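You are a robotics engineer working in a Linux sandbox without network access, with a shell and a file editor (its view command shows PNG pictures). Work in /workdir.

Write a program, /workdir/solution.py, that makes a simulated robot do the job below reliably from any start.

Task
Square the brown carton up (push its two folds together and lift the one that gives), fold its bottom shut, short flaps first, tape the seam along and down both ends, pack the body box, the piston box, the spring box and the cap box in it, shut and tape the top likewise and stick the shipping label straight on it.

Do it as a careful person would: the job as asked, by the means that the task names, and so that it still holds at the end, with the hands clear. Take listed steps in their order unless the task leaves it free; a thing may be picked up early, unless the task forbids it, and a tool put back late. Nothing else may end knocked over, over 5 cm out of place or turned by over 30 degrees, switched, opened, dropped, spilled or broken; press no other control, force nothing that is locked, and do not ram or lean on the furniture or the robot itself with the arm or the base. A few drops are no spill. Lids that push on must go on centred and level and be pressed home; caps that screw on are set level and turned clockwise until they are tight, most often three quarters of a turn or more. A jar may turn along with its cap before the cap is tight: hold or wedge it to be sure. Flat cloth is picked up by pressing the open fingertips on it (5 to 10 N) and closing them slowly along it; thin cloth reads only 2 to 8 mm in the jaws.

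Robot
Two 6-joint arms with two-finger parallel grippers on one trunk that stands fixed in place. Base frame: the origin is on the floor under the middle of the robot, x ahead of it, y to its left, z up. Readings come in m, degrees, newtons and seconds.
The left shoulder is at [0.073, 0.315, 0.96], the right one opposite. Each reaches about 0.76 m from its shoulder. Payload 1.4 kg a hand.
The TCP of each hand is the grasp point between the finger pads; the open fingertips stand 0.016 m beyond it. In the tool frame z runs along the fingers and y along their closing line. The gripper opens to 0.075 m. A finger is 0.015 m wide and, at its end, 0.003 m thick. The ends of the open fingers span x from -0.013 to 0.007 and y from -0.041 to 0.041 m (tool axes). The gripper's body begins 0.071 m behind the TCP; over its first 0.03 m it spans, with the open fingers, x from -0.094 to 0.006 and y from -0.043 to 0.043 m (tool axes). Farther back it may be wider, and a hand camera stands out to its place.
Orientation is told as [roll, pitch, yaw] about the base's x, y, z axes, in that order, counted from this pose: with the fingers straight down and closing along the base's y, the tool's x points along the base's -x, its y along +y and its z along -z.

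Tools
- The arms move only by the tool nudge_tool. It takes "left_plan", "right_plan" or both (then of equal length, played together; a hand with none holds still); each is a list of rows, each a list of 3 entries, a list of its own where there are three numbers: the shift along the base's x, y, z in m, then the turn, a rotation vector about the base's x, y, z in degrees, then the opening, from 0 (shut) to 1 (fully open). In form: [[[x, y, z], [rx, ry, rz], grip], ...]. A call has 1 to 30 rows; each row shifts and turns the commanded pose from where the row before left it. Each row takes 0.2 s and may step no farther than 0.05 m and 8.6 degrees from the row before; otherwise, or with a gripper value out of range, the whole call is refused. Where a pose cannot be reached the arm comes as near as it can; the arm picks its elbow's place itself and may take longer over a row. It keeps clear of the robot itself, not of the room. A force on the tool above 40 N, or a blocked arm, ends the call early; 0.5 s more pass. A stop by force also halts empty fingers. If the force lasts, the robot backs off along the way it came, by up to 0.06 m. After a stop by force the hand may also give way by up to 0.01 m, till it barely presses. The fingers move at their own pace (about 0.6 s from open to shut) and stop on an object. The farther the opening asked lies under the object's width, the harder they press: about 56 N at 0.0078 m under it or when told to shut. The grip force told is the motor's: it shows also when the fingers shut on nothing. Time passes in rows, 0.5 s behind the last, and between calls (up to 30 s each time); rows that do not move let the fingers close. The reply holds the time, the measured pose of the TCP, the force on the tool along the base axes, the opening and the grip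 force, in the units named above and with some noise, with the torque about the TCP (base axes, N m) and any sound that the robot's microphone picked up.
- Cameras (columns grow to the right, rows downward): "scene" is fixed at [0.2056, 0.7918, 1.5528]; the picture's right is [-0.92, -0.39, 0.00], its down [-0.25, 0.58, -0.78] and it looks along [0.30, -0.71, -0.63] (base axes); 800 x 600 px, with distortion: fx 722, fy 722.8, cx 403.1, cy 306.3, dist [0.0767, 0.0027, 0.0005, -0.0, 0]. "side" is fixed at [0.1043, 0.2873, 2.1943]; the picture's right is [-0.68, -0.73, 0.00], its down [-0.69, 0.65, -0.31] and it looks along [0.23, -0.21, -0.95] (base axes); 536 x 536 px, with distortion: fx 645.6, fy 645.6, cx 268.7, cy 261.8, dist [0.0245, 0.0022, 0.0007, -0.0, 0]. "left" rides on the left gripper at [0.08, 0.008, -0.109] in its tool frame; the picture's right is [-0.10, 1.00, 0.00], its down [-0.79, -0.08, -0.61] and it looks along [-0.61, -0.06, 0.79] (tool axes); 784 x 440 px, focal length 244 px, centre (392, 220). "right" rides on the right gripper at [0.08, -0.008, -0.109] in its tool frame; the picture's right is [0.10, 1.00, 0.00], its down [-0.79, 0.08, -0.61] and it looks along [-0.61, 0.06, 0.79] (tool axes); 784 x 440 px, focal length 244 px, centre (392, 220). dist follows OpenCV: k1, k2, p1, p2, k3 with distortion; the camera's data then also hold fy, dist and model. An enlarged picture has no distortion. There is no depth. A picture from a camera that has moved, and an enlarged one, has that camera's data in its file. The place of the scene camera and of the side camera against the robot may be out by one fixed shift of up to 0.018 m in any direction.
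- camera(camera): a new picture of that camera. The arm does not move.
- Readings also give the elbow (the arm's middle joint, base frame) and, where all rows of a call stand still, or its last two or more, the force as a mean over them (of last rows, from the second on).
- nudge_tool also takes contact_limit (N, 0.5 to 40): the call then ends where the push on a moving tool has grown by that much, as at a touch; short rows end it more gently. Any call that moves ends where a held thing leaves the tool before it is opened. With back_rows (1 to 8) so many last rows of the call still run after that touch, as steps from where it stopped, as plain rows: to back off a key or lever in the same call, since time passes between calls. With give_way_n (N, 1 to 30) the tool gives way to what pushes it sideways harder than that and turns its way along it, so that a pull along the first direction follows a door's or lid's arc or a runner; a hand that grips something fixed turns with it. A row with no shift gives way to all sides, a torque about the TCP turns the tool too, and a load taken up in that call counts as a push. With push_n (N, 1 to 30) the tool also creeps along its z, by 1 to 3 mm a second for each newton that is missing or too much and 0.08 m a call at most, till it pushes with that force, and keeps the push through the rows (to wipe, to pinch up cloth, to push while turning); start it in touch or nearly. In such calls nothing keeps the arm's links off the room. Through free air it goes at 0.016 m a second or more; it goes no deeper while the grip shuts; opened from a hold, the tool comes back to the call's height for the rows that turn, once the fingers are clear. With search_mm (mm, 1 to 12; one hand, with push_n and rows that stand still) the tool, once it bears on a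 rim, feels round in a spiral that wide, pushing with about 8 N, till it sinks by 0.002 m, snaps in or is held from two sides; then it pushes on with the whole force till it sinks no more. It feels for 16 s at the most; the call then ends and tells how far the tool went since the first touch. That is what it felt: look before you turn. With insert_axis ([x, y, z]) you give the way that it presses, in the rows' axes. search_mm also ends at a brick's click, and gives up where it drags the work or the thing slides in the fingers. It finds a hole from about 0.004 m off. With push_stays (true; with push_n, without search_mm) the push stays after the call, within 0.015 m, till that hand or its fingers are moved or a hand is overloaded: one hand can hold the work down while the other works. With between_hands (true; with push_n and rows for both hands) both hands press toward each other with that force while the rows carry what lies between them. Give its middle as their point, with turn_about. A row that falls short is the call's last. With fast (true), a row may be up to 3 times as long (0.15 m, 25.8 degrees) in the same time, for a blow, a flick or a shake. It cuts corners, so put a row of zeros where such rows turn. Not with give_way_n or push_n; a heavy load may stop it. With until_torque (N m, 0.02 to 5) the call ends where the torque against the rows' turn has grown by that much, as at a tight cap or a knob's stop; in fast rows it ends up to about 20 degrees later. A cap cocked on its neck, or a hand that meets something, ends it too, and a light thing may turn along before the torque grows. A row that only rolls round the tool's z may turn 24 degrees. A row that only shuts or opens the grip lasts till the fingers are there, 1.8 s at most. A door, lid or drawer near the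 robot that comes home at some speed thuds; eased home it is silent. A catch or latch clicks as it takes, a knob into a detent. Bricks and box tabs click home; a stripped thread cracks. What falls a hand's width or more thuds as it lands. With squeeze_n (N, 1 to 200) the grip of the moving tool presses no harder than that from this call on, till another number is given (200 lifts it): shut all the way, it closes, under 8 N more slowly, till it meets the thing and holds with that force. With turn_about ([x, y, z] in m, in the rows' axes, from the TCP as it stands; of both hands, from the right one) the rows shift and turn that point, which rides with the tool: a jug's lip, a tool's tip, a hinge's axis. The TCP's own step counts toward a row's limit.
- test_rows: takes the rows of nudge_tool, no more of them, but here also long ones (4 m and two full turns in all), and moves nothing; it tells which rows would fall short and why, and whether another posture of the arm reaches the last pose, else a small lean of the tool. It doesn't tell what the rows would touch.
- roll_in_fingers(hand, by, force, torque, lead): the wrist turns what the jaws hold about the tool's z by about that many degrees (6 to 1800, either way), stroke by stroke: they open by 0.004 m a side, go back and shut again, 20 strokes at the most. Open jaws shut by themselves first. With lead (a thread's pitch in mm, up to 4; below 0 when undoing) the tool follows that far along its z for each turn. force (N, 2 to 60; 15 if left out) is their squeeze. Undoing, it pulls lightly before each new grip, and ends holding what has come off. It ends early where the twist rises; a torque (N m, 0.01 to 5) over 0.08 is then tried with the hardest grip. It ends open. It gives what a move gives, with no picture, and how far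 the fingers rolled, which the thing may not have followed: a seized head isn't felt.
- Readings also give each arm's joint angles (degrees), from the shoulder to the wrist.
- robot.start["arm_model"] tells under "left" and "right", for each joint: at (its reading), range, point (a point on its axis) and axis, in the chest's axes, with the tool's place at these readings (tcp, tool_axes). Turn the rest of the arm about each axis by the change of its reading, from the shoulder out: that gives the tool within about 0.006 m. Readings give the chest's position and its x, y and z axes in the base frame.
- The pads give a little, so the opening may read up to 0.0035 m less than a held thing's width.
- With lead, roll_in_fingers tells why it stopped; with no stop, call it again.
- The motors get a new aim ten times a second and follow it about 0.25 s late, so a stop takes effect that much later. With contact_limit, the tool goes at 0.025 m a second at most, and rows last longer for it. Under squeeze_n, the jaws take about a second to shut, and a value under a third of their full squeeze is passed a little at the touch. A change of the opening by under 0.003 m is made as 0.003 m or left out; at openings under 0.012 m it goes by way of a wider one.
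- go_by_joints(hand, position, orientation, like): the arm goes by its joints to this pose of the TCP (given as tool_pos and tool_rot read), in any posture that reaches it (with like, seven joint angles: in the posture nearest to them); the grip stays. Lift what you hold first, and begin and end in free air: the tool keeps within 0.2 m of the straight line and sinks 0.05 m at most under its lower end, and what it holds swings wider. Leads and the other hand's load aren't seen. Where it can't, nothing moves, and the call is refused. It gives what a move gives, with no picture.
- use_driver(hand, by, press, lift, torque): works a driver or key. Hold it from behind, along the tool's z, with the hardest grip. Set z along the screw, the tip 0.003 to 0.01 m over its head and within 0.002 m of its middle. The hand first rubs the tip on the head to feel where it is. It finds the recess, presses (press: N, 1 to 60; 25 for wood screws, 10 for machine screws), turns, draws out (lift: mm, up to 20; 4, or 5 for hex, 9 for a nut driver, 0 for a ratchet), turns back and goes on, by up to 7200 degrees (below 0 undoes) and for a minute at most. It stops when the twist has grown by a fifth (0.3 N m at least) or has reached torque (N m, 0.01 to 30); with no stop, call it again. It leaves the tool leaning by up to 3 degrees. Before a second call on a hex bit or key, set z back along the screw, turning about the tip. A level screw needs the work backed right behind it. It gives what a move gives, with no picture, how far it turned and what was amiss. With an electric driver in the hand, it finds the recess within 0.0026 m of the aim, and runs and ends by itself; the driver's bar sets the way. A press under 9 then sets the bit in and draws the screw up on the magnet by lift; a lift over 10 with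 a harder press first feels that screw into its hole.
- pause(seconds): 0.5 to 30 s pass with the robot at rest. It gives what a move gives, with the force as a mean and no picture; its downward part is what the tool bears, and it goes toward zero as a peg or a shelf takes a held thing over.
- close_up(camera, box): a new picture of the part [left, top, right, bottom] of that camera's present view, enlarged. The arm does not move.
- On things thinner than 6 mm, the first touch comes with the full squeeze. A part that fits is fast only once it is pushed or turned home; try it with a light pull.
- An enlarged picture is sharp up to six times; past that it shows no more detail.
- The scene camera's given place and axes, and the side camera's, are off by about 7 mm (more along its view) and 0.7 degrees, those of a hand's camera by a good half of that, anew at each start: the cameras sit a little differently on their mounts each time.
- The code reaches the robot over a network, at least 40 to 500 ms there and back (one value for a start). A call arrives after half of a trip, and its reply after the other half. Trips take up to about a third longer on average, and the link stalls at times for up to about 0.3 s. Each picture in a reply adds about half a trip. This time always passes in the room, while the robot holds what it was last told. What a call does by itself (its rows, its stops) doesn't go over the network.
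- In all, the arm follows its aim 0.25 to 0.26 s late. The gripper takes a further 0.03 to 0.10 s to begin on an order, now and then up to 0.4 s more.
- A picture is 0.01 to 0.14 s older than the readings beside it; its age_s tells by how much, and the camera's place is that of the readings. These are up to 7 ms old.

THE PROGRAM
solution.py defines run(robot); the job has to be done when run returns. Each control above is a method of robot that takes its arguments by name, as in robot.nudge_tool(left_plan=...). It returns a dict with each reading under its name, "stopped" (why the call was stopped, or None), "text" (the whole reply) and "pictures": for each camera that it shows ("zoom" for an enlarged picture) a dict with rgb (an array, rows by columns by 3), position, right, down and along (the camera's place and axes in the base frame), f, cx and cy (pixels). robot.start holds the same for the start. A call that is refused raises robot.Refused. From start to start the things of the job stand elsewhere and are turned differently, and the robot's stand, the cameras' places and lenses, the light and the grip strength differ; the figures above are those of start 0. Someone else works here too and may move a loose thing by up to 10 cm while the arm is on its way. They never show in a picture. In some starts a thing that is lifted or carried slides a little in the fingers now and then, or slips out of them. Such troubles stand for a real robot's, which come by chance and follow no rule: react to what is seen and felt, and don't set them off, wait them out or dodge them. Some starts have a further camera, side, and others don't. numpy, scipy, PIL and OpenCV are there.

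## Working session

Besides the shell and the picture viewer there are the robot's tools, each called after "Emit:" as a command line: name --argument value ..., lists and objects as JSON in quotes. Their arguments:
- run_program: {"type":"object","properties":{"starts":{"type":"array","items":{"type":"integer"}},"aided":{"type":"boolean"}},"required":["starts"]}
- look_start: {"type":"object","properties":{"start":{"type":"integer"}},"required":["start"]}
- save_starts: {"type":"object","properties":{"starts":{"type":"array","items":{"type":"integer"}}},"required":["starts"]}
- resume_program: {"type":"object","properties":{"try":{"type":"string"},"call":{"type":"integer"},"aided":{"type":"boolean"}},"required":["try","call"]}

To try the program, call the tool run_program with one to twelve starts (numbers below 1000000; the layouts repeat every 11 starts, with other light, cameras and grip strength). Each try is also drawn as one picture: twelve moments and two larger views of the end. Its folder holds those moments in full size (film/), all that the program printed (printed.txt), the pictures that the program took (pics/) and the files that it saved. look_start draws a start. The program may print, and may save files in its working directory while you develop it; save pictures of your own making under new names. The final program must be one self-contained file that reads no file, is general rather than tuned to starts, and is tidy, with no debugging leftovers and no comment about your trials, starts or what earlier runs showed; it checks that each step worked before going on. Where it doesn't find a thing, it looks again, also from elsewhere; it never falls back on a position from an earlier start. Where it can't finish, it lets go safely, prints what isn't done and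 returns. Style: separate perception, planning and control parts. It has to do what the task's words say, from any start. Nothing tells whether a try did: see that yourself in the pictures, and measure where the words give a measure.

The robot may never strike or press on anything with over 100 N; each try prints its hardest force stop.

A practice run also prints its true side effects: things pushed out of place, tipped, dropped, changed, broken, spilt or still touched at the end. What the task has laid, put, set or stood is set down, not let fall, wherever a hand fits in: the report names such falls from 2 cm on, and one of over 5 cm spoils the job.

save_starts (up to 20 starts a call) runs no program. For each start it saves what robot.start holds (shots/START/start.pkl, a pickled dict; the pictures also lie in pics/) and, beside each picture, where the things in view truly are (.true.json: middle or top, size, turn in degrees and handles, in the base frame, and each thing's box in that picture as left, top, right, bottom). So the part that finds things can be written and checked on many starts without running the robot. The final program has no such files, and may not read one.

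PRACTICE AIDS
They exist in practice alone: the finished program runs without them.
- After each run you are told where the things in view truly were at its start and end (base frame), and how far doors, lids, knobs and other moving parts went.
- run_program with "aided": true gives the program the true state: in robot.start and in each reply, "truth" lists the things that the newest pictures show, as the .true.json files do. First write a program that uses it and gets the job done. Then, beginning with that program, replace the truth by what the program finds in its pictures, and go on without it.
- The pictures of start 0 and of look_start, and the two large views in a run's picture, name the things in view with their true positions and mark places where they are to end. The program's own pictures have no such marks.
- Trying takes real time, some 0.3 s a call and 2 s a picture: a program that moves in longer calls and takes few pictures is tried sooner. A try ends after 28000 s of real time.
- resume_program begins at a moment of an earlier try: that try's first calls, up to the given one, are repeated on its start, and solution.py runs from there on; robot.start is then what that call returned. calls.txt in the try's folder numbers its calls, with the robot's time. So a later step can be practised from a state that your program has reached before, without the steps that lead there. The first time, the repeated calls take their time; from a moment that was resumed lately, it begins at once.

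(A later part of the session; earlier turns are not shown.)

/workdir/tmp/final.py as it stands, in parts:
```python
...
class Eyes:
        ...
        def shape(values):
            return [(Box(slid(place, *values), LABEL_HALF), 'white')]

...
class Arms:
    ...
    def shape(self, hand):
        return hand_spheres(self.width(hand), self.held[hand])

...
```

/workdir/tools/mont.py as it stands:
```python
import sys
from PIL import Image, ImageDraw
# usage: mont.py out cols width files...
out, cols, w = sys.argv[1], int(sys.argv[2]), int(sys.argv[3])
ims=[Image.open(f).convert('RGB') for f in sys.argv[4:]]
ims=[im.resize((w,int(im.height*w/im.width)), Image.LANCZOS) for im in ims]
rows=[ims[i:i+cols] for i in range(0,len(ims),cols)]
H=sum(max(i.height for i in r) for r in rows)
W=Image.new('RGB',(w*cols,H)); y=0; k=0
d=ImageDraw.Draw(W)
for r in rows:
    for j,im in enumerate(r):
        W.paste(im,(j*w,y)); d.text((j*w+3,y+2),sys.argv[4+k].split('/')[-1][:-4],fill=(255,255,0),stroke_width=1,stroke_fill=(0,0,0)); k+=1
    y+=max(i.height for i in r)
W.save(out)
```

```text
truly, at the start (base frame, m): brown carton middle [0.403, 0.165, 0.742], turned -90.0 degrees; body box middle [0.337, 0.437, 0.762], turned -88.0 degrees; brown carton inside top [0.361, 0.165, 0.818], turned -90.0 degrees; piston box middle [0.337, 0.349, 0.762], turned -93.0 degrees; spring box middle [0.459, 0.437, 0.762], turned -91.0 degrees; cap box middle [0.459, 0.349, 0.762], turned -87.0 degrees; shipping label middle [0.377, -0.33, 0.815], turned -90.0 degrees; brown carton back bottom flap middle [0.317, 0.015, 0.751], turned to 0.0 degrees (shut 90.0, open 0.0); brown carton right bottom flap middle [0.321, -0.015, 0.744], turned to -0.0 degrees (shut 90.0, open 0.0); brown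 carton back wall middle [0.403, 0.015, 0.751], turned to 178.0 degrees (shut 90.0, open 0.0); brown carton front bottom flap middle [0.317, 0.165, 0.742], turned to 0.0 degrees (shut 90.0, open 0.0); brown carton right wall middle [0.403, -0.015, 0.744], turned to 2.0 degrees (shut 90.0, open 0.0); brown carton left bottom flap middle [0.321, 0.195, 0.748], turned to 0.0 degrees (shut 90.0, open 0.0); brown carton left wall middle [0.403, 0.195, 0.748], turned to 2.0 degrees (shut 90.0, open 0.0); brown carton back top flap middle [0.49, 0.015, 0.751], turned to 0.0 degrees (shut 90.0, open 0.0); brown carton right top flap middle [0.486, -0.015, 0.744], turned to -0.0 degrees (shut 90.0, open 0.0)
truly, at the end (base frame, m): brown carton middle [0.472, -0.07, 0.864], turned -13.0 degrees; body box middle [0.337, 0.437, 0.762], turned -88.0 degrees; brown carton inside top [0.489, 0.005, 0.906], turned -13.0 degrees; piston box middle [0.337, 0.349, 0.762], turned -93.0 degrees; spring box middle [0.459, 0.437, 0.762], turned -91.0 degrees; cap box middle [0.459, 0.349, 0.762], turned -87.0 degrees; shipping label middle [0.377, -0.33, 0.815], turned -90.0 degrees; label feeder middle [0.403, -0.33, 0.777], turned -90.0 degrees; red tape gun middle [0.315, -0.202, 0.769], turned -180.0 degrees; grey goods tray middle [0.398, 0.393, 0.745], turned -90.0 degrees; brown carton left wall middle [0.385, 0.029, 0.864], turned to 89.6 degrees (shut 90.0, open 0.0); brown carton left bottom flap middle [0.422, 0.021, 0.908], turned to 89.8 degrees (shut 90.0, open 0.0); brown carton back wall middle [0.507, 0.08, 0.864], turned to 90.4 degrees (shut 90.0, open 0.0); brown carton back bottom flap middle [0.498, 0.043, 0.912], turned to 90.0 degrees (shut 90.0, open 0.0);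 brown carton front bottom flap middle [0.48, -0.032, 0.912], turned to 90.1 degrees (shut 90.0, open 0.0); blue t-shirt middle [0.602, -0.419, 0.78], its own corners (two of the hem, then the upper outer ends) [[0.646, -0.478, 0.745], [0.598, -0.442, 0.745], [0.609, -0.32, 0.745], [0.685, -0.458, 0.745]], the middle of its top edge [0.595, -0.394, 0.801], 17% lying open
truly, parts that move: brown carton back bottom flap turns from 90 (shut) to 0 (open) degrees: 0 at the start, -8 to 90.3 on the way, 90 at the end; brown carton right bottom flap turns from 90 (shut) to 0 (open) degrees: -0 at the start, -0 to 142 on the way, 89.8 at the end; brown carton back wall turns from 90 (shut) to 0 (open) degrees: 178 at the start, 45 to 178 on the way, 90.4 at the end; brown carton front bottom flap turns from 90 (shut) to 0 (open) degrees: 0 at the start, -2.3 to 90.3 on the way, 90.1 at the end; brown carton right wall turns from 90 (shut) to 0 (open) degrees: 2 at the start, 2 to 135 on the way, 89.6 at the end; brown carton left bottom flap turns from 90 (shut) to 0 (open) degrees: 0 at the start, 0 to 143.3 on the way, 89.8 at the end; brown carton left wall turns from 90 (shut) to 0 (open) degrees: 2 at the start, 2 to 123.8 on the way, 89.6 at the end; brown carton back top flap turns from 90 (shut) to 0 (open) degrees: 0 at the start, 0 to 3 on the way, 0.9 at the end
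Trying again: the carton did not tip over
Trying again: the carton did not tip over
Trying again: the carton did not tip over
Cannot go on: the carton did not tip over
Not done: turning the carton over; packing the boxes; shutting and taping the top; sticking the label on; putting the tape gun back; taking the hands away

start 73: the program ran to its end; ended at 1566 s after 985 calls; force stops 0; side effects: none; picture: runs/075_start73/film.png
truly, at the start (base frame, m): brown carton middle [0.422, 0.057, 0.742], turned -72.0 degrees; body box middle [0.387, 0.341, 0.762], turned -89.0 degrees; brown carton inside top [0.382, 0.043, 0.818], turned -72.0 degrees; piston box middle [0.385, 0.253, 0.762], turned -94.0 degrees; spring box middle [0.509, 0.339, 0.762], turned -92.0 degrees; cap box middle [0.507, 0.251, 0.762], turned -88.0 degrees; shipping label middle [0.429, -0.471, 0.815], turned -83.0 degrees; label feeder middle [0.455, -0.467, 0.777], turned -83.0 degrees; red tape gun middle [0.457, -0.293, 0.769], turned -1.0 degrees; brown carton right bottom flap middle [0.4, -0.14, 0.744], turned to -0.0 degrees (shut 90.0, open 0.0); brown carton back bottom flap middle [0.387, -0.113, 0.751], turned to 0.0 degrees (shut 90.0, open 0.0); grey goods tray middle [0.447, 0.296, 0.745], turned -91.0 degrees; blue t-shirt middle [0.652, -0.519, 0.78], its own corners (two of the hem, then the upper outer ends) [[0.697, -0.578, 0.745], [0.648, -0.542, 0.745], [0.659, -0.42, 0.745], [0.735, -0.557, 0.745]], the middle of its top edge [0.645, -0.494, 0.801], 17% lying open; brown carton back wall middle [0.469, -0.086, 0.751], turned to 178.0 degrees (shut 90.0, open 0.0); shirt basket middle [0.65, -0.515, 0.765], turned -90.0 degrees; orange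 t-shirt middle [0.651, 0.541, 0.78], its own corners (two of the hem, then the upper outer ends) [[0.696, 0.482, 0.745], [0.648, 0.518, 0.745], [0.658, 0.64, 0.745], [0.735, 0.503, 0.745]], the middle of its top edge [0.645, 0.566, 0.801], 17% lying open
truly, at the end (base frame, m): brown carton middle [0.531, -0.105, 0.79], turned -169.0 degrees; shipping label middle [0.522, -0.065, 0.84], turned -80.0 degrees; label feeder middle [0.455, -0.467, 0.777], turned -83.0 degrees; red tape gun middle [0.456, -0.295, 0.769], turned -1.0 degrees; grey goods tray middle [0.447, 0.296, 0.745], turned -91.0 degrees; brown carton right top flap middle [0.448, -0.042, 0.834], turned to 89.8 degrees (shut 90.0, open 0.0); brown carton right wall middle [0.41, -0.049, 0.79], turned to 89.2 degrees (shut 90.0, open 0.0); brown carton front top flap middle [0.523, -0.067, 0.838], turned to 90.1 degrees (shut 90.0, open 0.0); brown carton back wall middle [0.5, 0.046, 0.79], turned to 90.8 degrees (shut 90.0, open 0.0); brown carton back top flap middle [0.507, 0.009, 0.838], turned to 89.8 degrees (shut 90.0, open 0.0)
truly, parts that move: brown carton right bottom flap turns from 90 (shut) to 0 (open) degrees: -0 at the start, -0 to 143.4 on the way, 89.7 at the end; brown carton back bottom flap turns from 90 (shut) to 0 (open) degrees: 0 at the start, -6.7 to 90.3 on the way, 89.9 at the end; brown carton back wall turns from 90 (shut) to 0 (open) degrees: 178 at the start, 45 to 178 on the way, 90.8 at the end; brown carton left wall turns from 90 (shut) to 0 (open) degrees: 2 at the start, 2 to 135 on the way, 89.2 at the end; brown carton left bottom flap turns from 90 (shut) to 0 (open) degrees: 0 at the start, 0 to 141.4 on the way, 89.7 at the end; brown carton left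 top flap turns from 90 (shut) to 0 (open) degrees: 0 at the start, -5.1 to 133.1 on the way, 89.8 at the end; brown carton front bottom flap turns from 90 (shut) to 0 (open) degrees: 0 at the start, -2.4 to 90.3 on the way, 89.9 at the end; brown carton front top flap turns from 90 (shut) to 0 (open) degrees: 0 at the start, -1.4 to 90.3 on the way, 90.1 at the end
Trying again: the cap box has been moved
Trying again: an arm was stopped on its way
The carton is packed, taped and labelled.

start 74: the program ran to its end; ended at 1560 s after 1050 calls; force stops 0; side effects: none; picture: runs/075_start74/film.png
truly, at the start (base frame, m): brown carton middle [0.455, 0.102, 0.742], turned -72.0 degrees; body box middle [0.437, 0.387, 0.762], turned -88.0 degrees; brown carton inside top [0.415, 0.089, 0.818], turned -72.0 degrees; piston box middle [0.437, 0.299, 0.762], turned -93.0 degrees; spring box middle [0.559, 0.387, 0.762], turned -91.0 degrees; cap box middle [0.559, 0.299, 0.762], turned -87.0 degrees; shipping label middle [0.435, -0.424, 0.815], turned -98.0 degrees; brown carton back bottom flap middle [0.418, -0.067, 0.751], turned to 0.0 degrees (shut 90.0, open 0.0); brown carton front bottom flap middle [0.373, 0.076, 0.742], turned to 0.0 degrees (shut 90.0, open 0.0); brown carton left bottom flap middle [0.368, 0.106, 0.748], turned to 0.0 degrees (shut 90.0, open 0.0); brown carton back wall middle [0.501, -0.041, 0.751], turned to 178.0 degrees (shut 90.0, open 0.0); brown carton left wall middle [0.446, 0.13, 0.748], turned to 2.0 degrees (shut 90.0, open 0.0); red tape gun middle [0.522, -0.212, 0.769], turned 10.0 degrees; brown carton back top flap middle [0.583, -0.015, 0.751], turned to 0.0 degrees (shut 90.0, open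 0.0); brown carton front top flap middle [0.538, 0.128, 0.742], turned to 0.0 degrees (shut 90.0, open 0.0); brown carton left top flap middle [0.525, 0.155, 0.748], turned to 0.0 degrees (shut 90.0, open 0.0)
truly, at the end (base frame, m): brown carton middle [0.568, -0.086, 0.79], turned 178.0 degrees; shipping label middle [0.578, 0.023, 0.84], turned -91.0 degrees; label feeder middle [0.46, -0.428, 0.777], turned -98.0 degrees; grey goods tray middle [0.498, 0.343, 0.745], turned -90.0 degrees; red tape gun middle [0.52, -0.214, 0.769], turned 10.0 degrees; brown carton right top flap middle [0.502, -0.007, 0.834], turned to 89.7 degrees (shut 90.0, open 0.0); brown carton front top flap middle [0.57, -0.048, 0.838], turned to 90.0 degrees (shut 90.0, open 0.0)
truly, parts that move: brown carton back bottom flap turns from 90 (shut) to 0 (open) degrees: 0 at the start, -6.2 to 90.3 on the way, 89.9 at the end; brown carton front bottom flap turns from 90 (shut) to 0 (open) degrees: 0 at the start, -2.2 to 90.3 on the way, 89.9 at the end; brown carton left bottom flap turns from 90 (shut) to 0 (open) degrees: 0 at the start, 0 to 142.8 on the way, 89.7 at the end; brown carton back wall turns from 90 (shut) to 0 (open) degrees: 178 at the start, 45 to 178 on the way, 90 at the end; brown carton left wall turns from 90 (shut) to 0 (open) degrees: 2 at the start, 2 to 135 on the way, 90 at the end; brown carton back top flap turns from 90 (shut) to 0 (open) degrees: 0 at the start, 0 to 90.3 on the way, 89.9 at the end; brown carton front top flap turns from 90 (shut) to 0 (open) degrees: 0 at the start, -1 to 90.3 on the way, 90 at the end; brown carton left top flap turns from 90 (shut) to 0 (open) degrees: 0 at the start, -5.1 to 133.2 on the way, 89.7 at the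 end
Trying again: the tape does not unroll
Trying again: the label has stayed on its feeder
The carton is packed, taped and labelled.

start 75: the program ran to its end; ended at 1784 s after 952 calls; force stops 0; side effects: none; picture: runs/075_start75/film.png
truly, at the start (base frame, m): brown carton middle [0.478, 0.003, 0.742], turned -99.0 degrees; body box middle [0.437, 0.287, 0.762], turned -88.0 degrees; brown carton inside top [0.436, 0.01, 0.818], turned -99.0 degrees; piston box middle [0.437, 0.199, 0.762], turned -93.0 degrees; spring box middle [0.559, 0.287, 0.762], turned -91.0 degrees; cap box middle [0.559, 0.199, 0.762], turned -87.0 degrees; shipping label middle [0.425, -0.48, 0.815], turned -107.0 degrees; brown carton back bottom flap middle [0.37, -0.132, 0.751], turned to 0.0 degrees (shut 90.0, open 0.0); brown carton right bottom flap middle [0.369, -0.162, 0.744], turned to -0.0 degrees (shut 90.0, open 0.0); brown carton back wall middle [0.455, -0.145, 0.751], turned to 178.0 degrees (shut 90.0, open 0.0); brown carton front bottom flap middle [0.392, 0.016, 0.742], turned to 0.0 degrees (shut 90.0, open 0.0); brown carton left bottom flap middle [0.401, 0.046, 0.748], turned to 0.0 degrees (shut 90.0, open 0.0); brown carton left wall middle [0.482, 0.033, 0.748], turned to 2.0 degrees (shut 90.0, open 0.0); brown carton back top flap middle [0.54, -0.158, 0.751], turned to 0.0 degrees (shut 90.0, open 0.0); brown carton front top flap middle [0.563, -0.01, 0.742], turned to 0.0 degrees (shut 90.0, open 0.0); brown carton left top flap middle [0.564, 0.021, 0.748], turned to 0.0 degrees (shut 90.0, open 0.0)
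truly, at the end (base frame, m): brown carton middle [0.554, 0.082, 0.79], turned -6.0 degrees; shipping label middle [0.548, 0.033, 0.84], turned -96.0 degrees; label feeder middle [0.45, -0.487, 0.777], turned -107.0 degrees; grey goods tray middle [0.498, 0.243, 0.745], turned -90.0 degrees; red tape gun middle [0.567, -0.31, 0.769], turned -3.0 degrees; brown carton left top flap middle [0.477, 0.012, 0.834], turned to 89.8 degrees (shut 90.0, open 0.0); brown carton left wall middle [0.439, 0.016, 0.79], turned to 90.2 degrees (shut 90.0, open 0.0); brown carton back wall middle [0.538, -0.071, 0.79], turned to 89.8 degrees (shut 90.0, open 0.0); brown carton front top flap middle [0.55, 0.044, 0.838], turned to 90.1 degrees (shut 90.0, open 0.0)
truly, parts that move: brown carton back bottom flap turns from 90 (shut) to 0 (open) degrees: 0 at the start, -6.1 to 90.3 on the way, 89.9 at the end; brown carton right bottom flap turns from 90 (shut) to 0 (open) degrees: -0 at the start, -0 to 143.3 on the way, 89.7 at the end; brown carton back wall turns from 90 (shut) to 0 (open) degrees: 178 at the start, 45.7 to 178 on the way, 89.8 at the end; brown carton front bottom flap turns from 90 (shut) to 0 (open) degrees: 0 at the start, -2.3 to 90.4 on the way, 89.9 at the end; brown carton left bottom flap turns from 90 (shut) to 0 (open) degrees: 0 at the start, 0 to 143 on the way, 89.7 at the end; brown carton left wall turns from 90 (shut) to 0 (open) degrees: 2 at the start, 2 to 134.3 on the way, 90.2 at the end; brown carton back top flap turns from 90 (shut) to 0 (open) degrees: 0 at the start, -2.7 to 90.3 on the way, 89.7 at the end; brown carton front top flap turns from 90 (shut) to 0 (open) degrees: 0 at the start, -1.5 to 90.3 on the way, 90.1 at the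 end
The carton is packed, taped and labelled.

start 76: the program ran to its end; ended at 1744 s after 975 calls; force stops 0; side effects: none; picture: runs/075_start76/film.png
truly, at the start (base frame, m): brown carton middle [0.505, 0.207, 0.742], turned -66.0 degrees; body box middle [0.44, 0.49, 0.762], turned -88.0 degrees; brown carton inside top [0.466, 0.19, 0.818], turned -66.0 degrees; piston box middle [0.439, 0.402, 0.762], turned -93.0 degrees; spring box middle [0.562, 0.489, 0.762], turned -91.0 degrees; cap box middle [0.561, 0.401, 0.762], turned -87.0 degrees; shipping label middle [0.437, -0.316, 0.815], turned -106.0 degrees; brown carton front bottom flap middle [0.426, 0.172, 0.742], turned to 0.0 degrees (shut 90.0, open 0.0); brown carton back bottom flap middle [0.486, 0.035, 0.751], turned to 0.0 degrees (shut 90.0, open 0.0); brown carton left bottom flap middle [0.417, 0.201, 0.748], turned to 0.0 degrees (shut 90.0, open 0.0); brown carton right bottom flap middle [0.501, 0.009, 0.744], turned to -0.0 degrees (shut 90.0, open 0.0); grey goods tray middle [0.5, 0.445, 0.745], turned -90.0 degrees; brown carton left wall middle [0.493, 0.234, 0.748], turned to 2.0 degrees (shut 90.0, open 0.0); brown carton back wall middle [0.565, 0.069, 0.751], turned to 178.0 degrees (shut 90.0, open 0.0); brown carton left top flap middle [0.568, 0.267, 0.748], turned to 0.0 degrees (shut 90.0, open 0.0); brown carton front top flap middle [0.584, 0.241, 0.742], turned to 0.0 degrees (shut 90.0, open 0.0)
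truly, at the end (base frame, m): brown carton middle [0.562, 0.03, 0.79], turned -168.0 degrees; shipping label middle [0.539, 0.136, 0.84], turned -78.0 degrees; label feeder middle [0.462, -0.323, 0.777], turned -106.0 degrees; grey goods tray middle [0.501, 0.445, 0.745], turned -90.0 degrees; brown carton back top flap middle [0.537, 0.142, 0.838], turned to 90.0 degrees (shut 90.0, open 0.0); brown carton right top flap middle [0.478, 0.09, 0.834], turned to 89.7 degrees (shut 90.0, open 0.0); brown carton back wall middle [0.529, 0.18, 0.79], turned to 90.2 degrees (shut 90.0, open 0.0); brown carton right wall middle [0.441, 0.082, 0.79], turned to 89.8 degrees (shut 90.0, open 0.0); brown carton front top flap middle [0.554, 0.067, 0.838], turned to 90.0 degrees (shut 90.0, open 0.0); brown carton left top flap middle [0.612, 0.119, 0.834], turned to 89.7 degrees (shut 90.0, open 0.0)
truly, parts that move: brown carton front bottom flap turns from 90 (shut) to 0 (open) degrees: 0 at the start, -2.5 to 90.3 on the way, 90 at the end; brown carton back bottom flap turns from 90 (shut) to 0 (open) degrees: 0 at the start, -4.1 to 90.3 on the way, 89.9 at the end; brown carton left bottom flap turns from 90 (shut) to 0 (open) degrees: 0 at the start, 0 to 144.1 on the way, 89.7 at the end; brown carton right bottom flap turns from 90 (shut) to 0 (open) degrees: -0 at the start, -0 to 144.2 on the way, 89.7 at the end; brown carton left wall turns from 90 (shut) to 0 (open) degrees: 2 at the start, 2 to 135 on the way, 89.8 at the end; brown carton back wall turns from 90 (shut) to 0 (open) degrees: 178 at the start, 45 to 178 on the way, 90.2 at the end; brown carton left top flap turns from 90 (shut) to 0 (open) degrees: 0 at the start, -5.2 to 133.1 on the way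, 89.7 at the end; brown carton front top flap turns from 90 (shut) to 0 (open) degrees: 0 at the start, -1.4 to 90.3 on the way, 90 at the end
The carton is packed, taped and labelled.

start 77: the program ran to its end; ended at 1529 s after 944 calls; force stops 0; side effects: none; picture: runs/075_start77/film.png
truly, at the start (base frame, m): brown carton middle [0.534, 0.087, 0.742], turned -106.0 degrees; body box middle [0.487, 0.387, 0.762], turned -88.0 degrees; brown carton inside top [0.494, 0.098, 0.818], turned -106.0 degrees; piston box middle [0.487, 0.299, 0.762], turned -93.0 degrees; spring box middle [0.609, 0.387, 0.762], turned -91.0 degrees; cap box middle [0.609, 0.299, 0.762], turned -87.0 degrees; shipping label middle [0.503, -0.382, 0.815], turned -115.0 degrees; brown carton back bottom flap middle [0.41, -0.034, 0.751], turned to 0.0 degrees (shut 90.0, open 0.0); brown carton right bottom flap middle [0.406, -0.064, 0.744], turned to -0.0 degrees (shut 90.0, open 0.0); brown carton back wall middle [0.494, -0.057, 0.751], turned to 178.0 degrees (shut 90.0, open 0.0); brown carton front bottom flap middle [0.451, 0.11, 0.742], turned to 0.0 degrees (shut 90.0, open 0.0); brown carton left bottom flap middle [0.463, 0.138, 0.748], turned to 0.0 degrees (shut 90.0, open 0.0); brown carton back top flap middle [0.577, -0.081, 0.751], turned to 0.0 degrees (shut 90.0, open 0.0); brown carton left wall middle [0.542, 0.116, 0.748], turned to 2.0 degrees (shut 90.0, open 0.0); brown carton front top flap middle [0.617, 0.063, 0.742], turned to 0.0 degrees (shut 90.0, open 0.0); brown carton left top flap middle [0.622, 0.093, 0.748], turned to 0.0 degrees (shut 90.0, open 0.0)
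truly, at the end (base frame, m): brown carton middle [0.576, 0.008, 0.79], turned -175.0 degrees; shipping label middle [0.565, 0.118, 0.84], turned -85.0 degrees; label feeder middle [0.526, -0.393, 0.777], turned -115.0 degrees; grey goods tray middle [0.548, 0.343, 0.745], turned -90.0 degrees; brown carton right top flap middle [0.501, 0.079, 0.834], turned to 89.7 degrees (shut 90.0, open 0.0); brown carton back top flap middle [0.566, 0.123, 0.838], turned to 90.0 degrees (shut 90.0, open 0.0); brown carton back wall middle [0.563, 0.161, 0.79], turned to 90.2 degrees (shut 90.0, open 0.0); brown carton right wall middle [0.463, 0.076, 0.79], turned to 89.8 degrees (shut 90.0, open 0.0); red tape gun middle [0.607, -0.22, 0.769], turned 0.0 degrees
truly, parts that move: brown carton back bottom flap turns from 90 (shut) to 0 (open) degrees: 0 at the start, -5.3 to 90.3 on the way, 89.9 at the end; brown carton right bottom flap turns from 90 (shut) to 0 (open) degrees: -0 at the start, -0 to 143.4 on the way, 89.7 at the end; brown carton back wall turns from 90 (shut) to 0 (open) degrees: 178 at the start, 45 to 178 on the way, 90.2 at the end; brown carton front bottom flap turns from 90 (shut) to 0 (open) degrees: 0 at the start, -2.3 to 90.3 on the way, 89.9 at the end; brown carton left bottom flap turns from 90 (shut) to 0 (open) degrees: 0 at the start, 0 to 142.2 on the way, 89.7 at the end; brown carton back top flap turns from 90 (shut) to 0 (open) degrees: 0 at the start, -1.2 to 90.3 on the way, 90 at the end; brown carton left wall turns from 90 (shut) to 0 (open) degrees: 2 at the start, 2 to 135 on the way, 89.8 at the end; brown carton front top flap turns from 90 (shut) to 0 (open) degrees: 0 at the start, -0.7 to 90.3 on the way, 90 at the end
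The carton is packed, taped and labelled.
```

```bash
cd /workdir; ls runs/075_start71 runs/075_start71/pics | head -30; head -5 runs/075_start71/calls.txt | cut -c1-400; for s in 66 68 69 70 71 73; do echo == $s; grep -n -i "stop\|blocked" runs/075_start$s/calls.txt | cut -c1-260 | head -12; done
```

```text
runs/075_start71:
calls.txt
film
film.png
pics
printed.txt
solution.py

runs/075_start71/pics:
000_left.json
000_left.png
000_right.json
000_right.png
000_scene.json
000_scene.png
000_side.json
000_side.png
002_side.json
002_side.png
003_scene.json
003_scene.png
004_left.json
004_left.png
005_right.json
005_right.png
009_left.json
009_left.png
013_left.json
013_left.png
016_left.json
1 4.3 s nudge_tool
2 4.7 s camera
3 5.1 s camera
4 5.6 s camera
5 6.1 s camera
== 66
== 68
== 69
== 70
== 71
== 73
```

View /workdir/runs/075_start72/film.png

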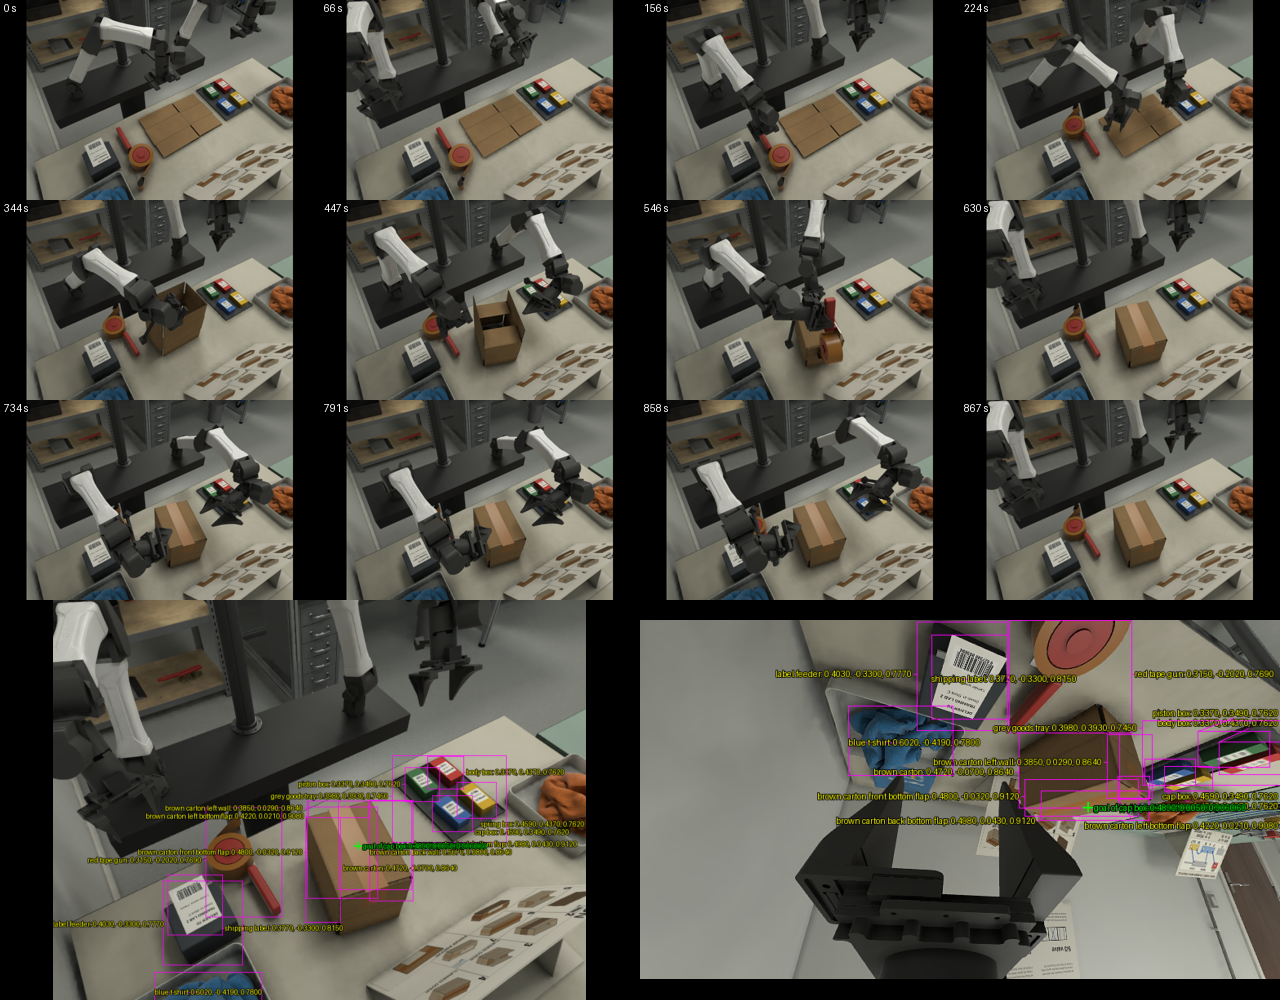

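```bash
cd /workdir && ls runs/075_start72/pics | grep png | tail -62 | tr '\n' ' '; sed -n '365,420p' runs/075_start72/calls.txt | tr '\n' ';'; grep -n "class Pinching" -A110 src/plan.py | head -150
```

```text
380_left.png 381_right.png 396_side.png 397_scene.png 398_left.png 399_right.png 404_side.png 405_scene.png 406_left.png 407_right.png 409_side.png 410_scene.png 411_left.png 412_right.png 414_side.png 415_scene.png 416_left.png 417_right.png 430_side.png 431_scene.png 432_left.png 433_right.png 438_side.png 439_scene.png 440_left.png 441_right.png 443_side.png 444_scene.png 445_left.png 446_right.png 448_side.png 449_scene.png 450_left.png 451_right.png 464_side.png 465_scene.png 466_left.png 467_right.png 472_side.png 473_scene.png 474_left.png 475_right.png 477_side.png 478_scene.png 479_left.png 480_right.png 482_side.png 483_scene.png 484_left.png 485_right.png 500_side.png 501_scene.png 502_left.png 503_right.png 508_side.png 509_scene.png 510_left.png 511_right.png 513_side.png 514_scene.png 515_left.png 516_right.png 365 674.1 s nudge_tool;366 675.6 s nudge_tool;367 675.9 s camera;368 676.3 s camera;369 676.6 s camera;370 677.0 s camera;371 678.7 s nudge_tool;372 680.3 s nudge_tool;373 681.8 s nudge_tool;374 683.6 s nudge_tool;375 683.9 s camera;376 684.3 s camera;377 684.6 s camera;378 685.0 s camera;379 690.3 s nudge_tool;380 690.5 s camera;381 690.9 s camera;382 691.2 s camera;383 691.6 s camera;384 707.1 s nudge_tool;385 707.3 s camera;386 707.7 s camera;387 708.0 s camera;388 708.4 s camera;389 710.2 s nudge_tool;390 711.1 s nudge_tool;391 712.5 s nudge_tool;392 714.1 s nudge_tool;393 716.5 s nudge_tool;394 718.9 s nudge_tool;395 721.2 s nudge_tool;396 725.0 s nudge_tool;397 728.8 s nudge_tool;398 730.1 s nudge_tool;399 732.3 s nudge_tool;400 733.8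 s nudge_tool;401 734.0 s camera;402 734.4 s camera;403 734.8 s camera;404 735.2 s camera;405 736.8 s nudge_tool;406 738.4 s nudge_tool;407 740.0 s nudge_tool;408 741.7 s nudge_tool;409 741.9 s camera;410 742.3 s camera;411 742.6 s camera;412 743.0 s camera;413 748.0 s nudge_tool;414 748.3 s camera;415 748.6 s camera;416 749.0 s camera;417 749.4 s camera;418 763.5 s nudge_tool;419 763.7 s camera;420 764.1 s camera;392:class Pinching:
393-    """Each hand presses one finger pad on a long wall, and they move the standing carton between them, from stage 0 to stage 90."""
394-
395-    REACH, SHAPES = WIDTH / 2 + CARD / 2, {hand: OPEN_HAND for hand in SIDE}
396-    TURNS = 2 * [(35, 60), (-25, 25), (-50, 20), (-20, 60)]
397-
398-    def __init__(self, world, *values):
399-        self.turns, self.move = np.reshape(values[:8], (2, 4)), np.array(values[8:])
400-        along = world.carton.R[:, 0] * np.sign(world.carton.R[0, 0])
401-        self.start = Pose(world.carton * BODY_MIDDLE, rot(Z, heading(along))) * Pose(self.PIVOT)
402-        self.carton = self.start.inv() * world.carton
403-        self.box = body_box(world).moved(self.carton * Pose(BODY_MIDDLE))
404-        self.corners = np.column_stack([self.box.corners(), np.zeros(8)])
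405-
406-    def hands(self, stage, lift=0.0, off=0.0):
407-        """Both hands, so far off the walls, and the way from the right one to the left."""
408-        body, poses = self.body(stage, lift), []
409-        across = body.R[:, 1]
410-        for side, (slant, twist, first, more) in zip(SIDE.values(), self.turns):
411-            axes = axes_zy(Z, across) @ rot(Y, first + stage / 90 * more) @ rot(X, -side * slant) @ TOOL_DOWN @ rot(Z, twist)
412-            poses.append(touching(body * (side * (self.REACH + off) * Y), axes, pad_of(axes, -side * across)))
413-        return *poses, across
414-
415-    def mark(self, clutter, room, *stages):
416-        marks = [1.0]
417-        for stage, off in [(0, 0.012), (90, 0.012)] + [(stage, 0) for stage in (0, *stages, 90)]:
418-            body, (left, right, across) = self.body(stage), self.hands(stage, 0, off)
419-            card = self.box.moved(body)
420-            idle = np.array([(*(pose * pad_of(pose.R, side * across)), 0.007) for pose, side in ((left, 1), (right, -1))])
421-            marks += [ease(room.plus([card]), left, right, self.SHAPES, clutter), (Room([card]).gap(idle) - 0.004) / 0.01,
422-                      (clutter.gap(placed(body, self.corners)) - 0.012) / 0.015 if stage else 1.0]
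423-        return blend(marks) - 0.01 * np.abs(self.turns[:, 1]).sum()
424-
425-
426-class Tipping(Pinching):
427-    """The hands take the carton near the upper corner of its near end and lift that.
428-    It swivels between the pads, rolls over the far edge of its flaps and comes to lie on its far end."""
429-
430-    PIVOT = vec(-0.08, 0, 0.024)
431-    STRUT = vec(LENGTH / 2 + CARD, 0, -DEPTH / 2 - FLAP) - PIVOT
432-    CREST = math.degrees(math.atan2(STRUT[0], -STRUT[2]))
433-    BOUNDS = Pinching.TURNS + [(-0.06, 0.1), (-0.06, 0.1), (-35, 10)]
434-    HANDY = 0.57, 0.0, -42
435-
436-    def body(self, tilt, lift=0.0):
437-        """The axes at the pivot, y toward the left hand, when the carton is tilted so far."""
438-        x, y, yaw = min(1.0, tilt / self.CREST) * self.move
439-        strut, turn = rot(Y, tilt) @ self.STRUT, rot(Z, yaw) @ self.start.R
440-        place = vec(*self.start.p[:2] + (x, y), TABLE_Z - strut[2] + lift) + max(0.0, -strut[0]) * turn[:, 0]
441-        return Pose(place, turn @ rot(Y, tilt))
442-
443-    @classmethod
444-    def plan(cls, world):
445-        clutter, room = Room(world.clutter()), Room([TABLE] + world.clutter())
446-
447-        def score(*values):
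448-            plan = cls(world, *values)
449-            swings = [(clutter.gap(placed(plan.body(cls.CREST) * Pose(R=rot(Y, swing)), plan.corners)) - 0.012) / 0.015 for swing in (25, 50)]
450-            last = plan.body(90)
451-            awkward = np.abs(np.subtract((*last.p[:2], heading(last.R[:, 1]) - 90), cls.HANDY)) @ (6, 1, 0.02)
452-            return blend([plan.mark(clutter, room, 28, cls.CREST)] + swings) - awkward
453-
454-        values, mark = best(score, cls.BOUNDS, 30, 2, 0.4)
455-        log('   plan tip', values.round(2), mark)  #DEV
456-        return cls(world, *values)
457-
458-
459-class Shifting(Pinching):
460-    """The hands take the shut carton by the middle and slide it over the table."""
461-
462-    PIVOT = vec(0, 0, 0.022)
463-
464-    def body(self, stage, lift=0.0):
465-        return slid(self.start, *(stage / 90 * self.move)).shifted(lift * Z)
466-
467-    @classmethod
468-    def plan(cls, world, goal):
469-        clutter, room = Room(world.clutter()), Room([TABLE] + world.clutter())
470-        move = *(goal * BODY_MIDDLE - world.carton * BODY_MIDDLE)[:2], wrap(heading(goal.R[:, 0]) - heading(world.carton.R[:, 0]), 180)
471-        values, mark = best(lambda *values: cls(world, *values, *move).mark(clutter, room, 45), cls.TURNS, 24, 2, 0.3)
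472-        log('   plan shift', values.round(), np.round(move, 2), mark)  #DEV
473-        return cls(world, *values, *move)
474-
475-
476-def work_place(world, end):
477-    """Where the carton is to stand, with this end up, for its short flaps and for packing: x, y and the seam's heading."""
478-    y = min(max(0.06 if end > 0 else 0.02, world.gun.p[1] + 0.19), world.tray.p[1] - 0.25)
479-    return max(0.44, world.edge + (0.075 if end > 0 else 0.088)), y, 67 + 145 * y if end > 0 else 90, end
480-
481-
482-GOODS_WIDE, GOODS_NARROW = 0.068, 0.055
483-GOODS_SPHERES = np.array([(x, y, 0, GOODS_HALF[2]) for x in (-0.007, 0.007) for y in (-0.027, 0, 0.027)])
484-
485-
486-def goods_grasp(facing, along, lean):
487-    """The tool in a box's axes, across it: so far toward its camera's side and leaning so that the camera rises."""
488-    return Pose(R=rot(Z, 90 * facing)) * Pose((along, 0, GOODS_HALF[2] - 0.001), axes_zx(rot(Y, -lean) @ -Z, X))
489-
490-
491-def goods_ease(room, box, grasp):
492-    """How well the left hand can take or leave a box here."""
493-    shapes = {'left': hand_spheres(GOODS_WIDE)}
494-    return blend([ease(room, (box * grasp).shifted(lift * Z), shapes=shapes) for lift in (0, 0.05)]
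495-                 + [room.gap(placed(box * grasp, shapes['left'])) / 0.008])
496-
497-
498-def room_without(world, name):
499-    return Room([TABLE] + world.fixtures() + world.carton_boxes() + [Box(pose, GOODS_HALF) for other, pose in world.goods.items() if other != name])
500-
501-
502-class Packing:
```

View /workdir/runs/075_start71/film.png

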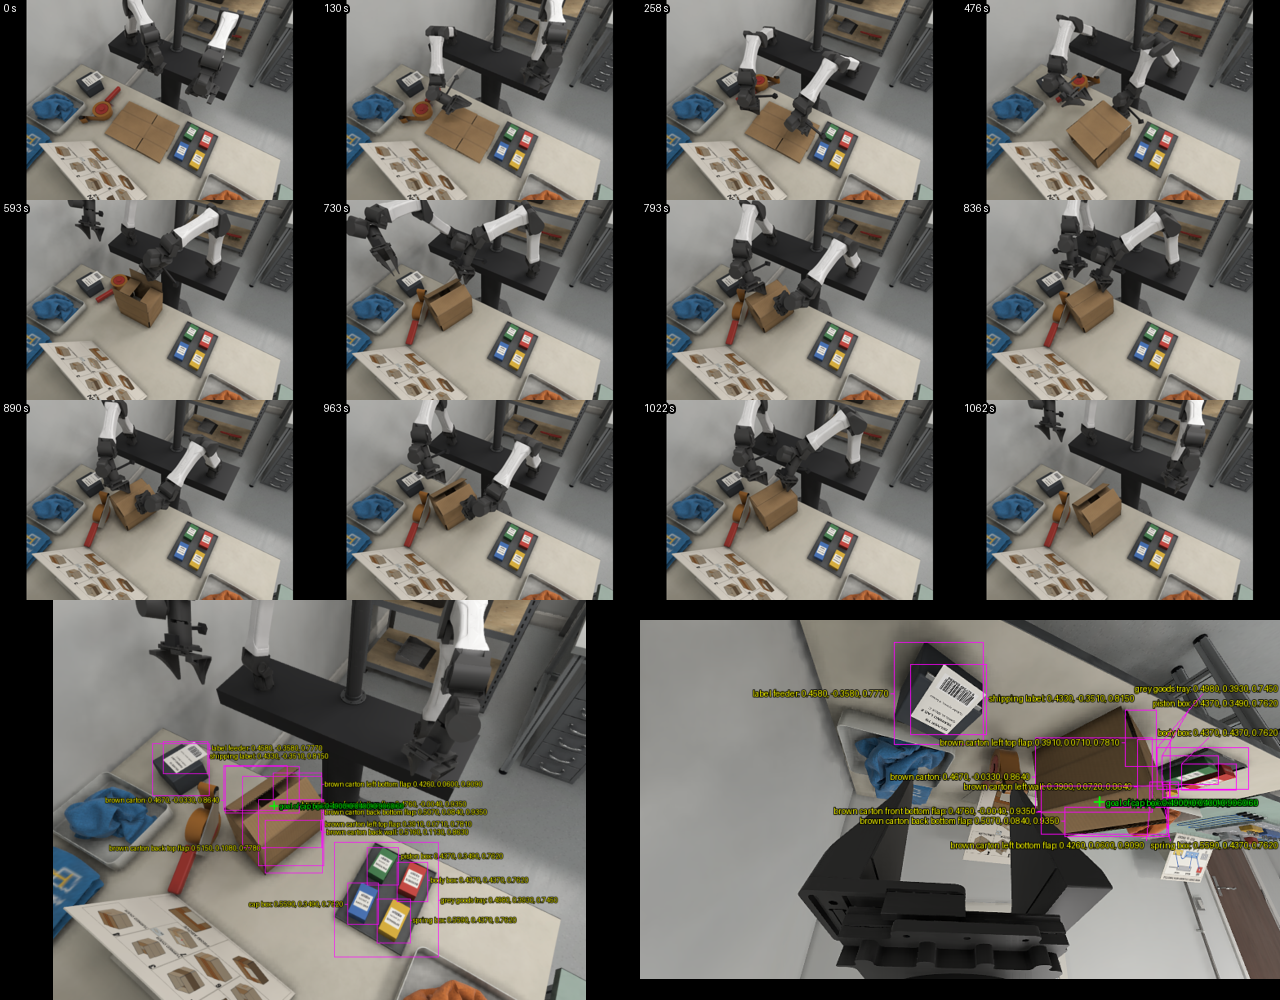

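```bash
cd /workdir && cat > tools/ends.py <<'E'
"""ends.py run : crops of the carton after the bottom taping and at the end, from the program's own pictures."""
import sys, glob, json, numpy as np, cv2, re
run = sys.argv[1]; tiles = []
for d in sorted(glob.glob('/workdir/runs/%s_start*' % run), key=lambda d: int(d.split('start')[-1])):
    if len(sys.argv) > 2 and d.split('start')[-1] not in sys.argv[2:]: continue
    f = sorted(glob.glob(d + '/film/*'))[-1]
    im = cv2.imread(f); h = cv2.cvtColor(cv2.GaussianBlur(im, (0, 0), 3), cv2.COLOR_BGR2HSV)
    m = ((h[..., 0] > 9) & (h[..., 0] < 20) & (h[..., 1] > 70) & (h[..., 1] < 160)).astype(np.uint8)
    m[:im.shape[0] // 3] = 0
    m = cv2.morphologyEx(m, cv2.MORPH_OPEN, np.ones((9, 9))); n, l, st, c = cv2.connectedComponentsWithStats(m)
    k = 1 + st[1:, 4].argmax(); x, y = c[k]
    t = cv2.resize(cv2.getRectSubPix(im, (210, 190), (float(x), float(y) - 10)), None, fx=1.8, fy=1.8, interpolation=cv2.INTER_CUBIC)
    cv2.putText(t, d.split('start')[-1], (5, 22), 0, 0.8, (0, 0, 255), 2); tiles.append(t)
tiles += [tiles[0] * 0] * (-len(tiles) % 4)
cv2.imwrite('/workdir/tmp/ends.png', np.vstack([np.hstack(tiles[i:i + 4]) for i in range(0, len(tiles), 4)]))
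E
ls runs/075_start66/film; python3 tools/ends.py 075; python3 tools/mont.py tmp/m72.png 2 784 runs/075_start72/pics/{416_left,417_right,414_side,415_scene}.png
```

```text
00_0s.png
01_402s.png
02_774s.png
03_866s.png
04_1015s.png
05_1121s.png
06_1211s.png
07_1370s.png
08_1431s.png
09_1533s.png
10_1564s.png
11_1598s.png
```

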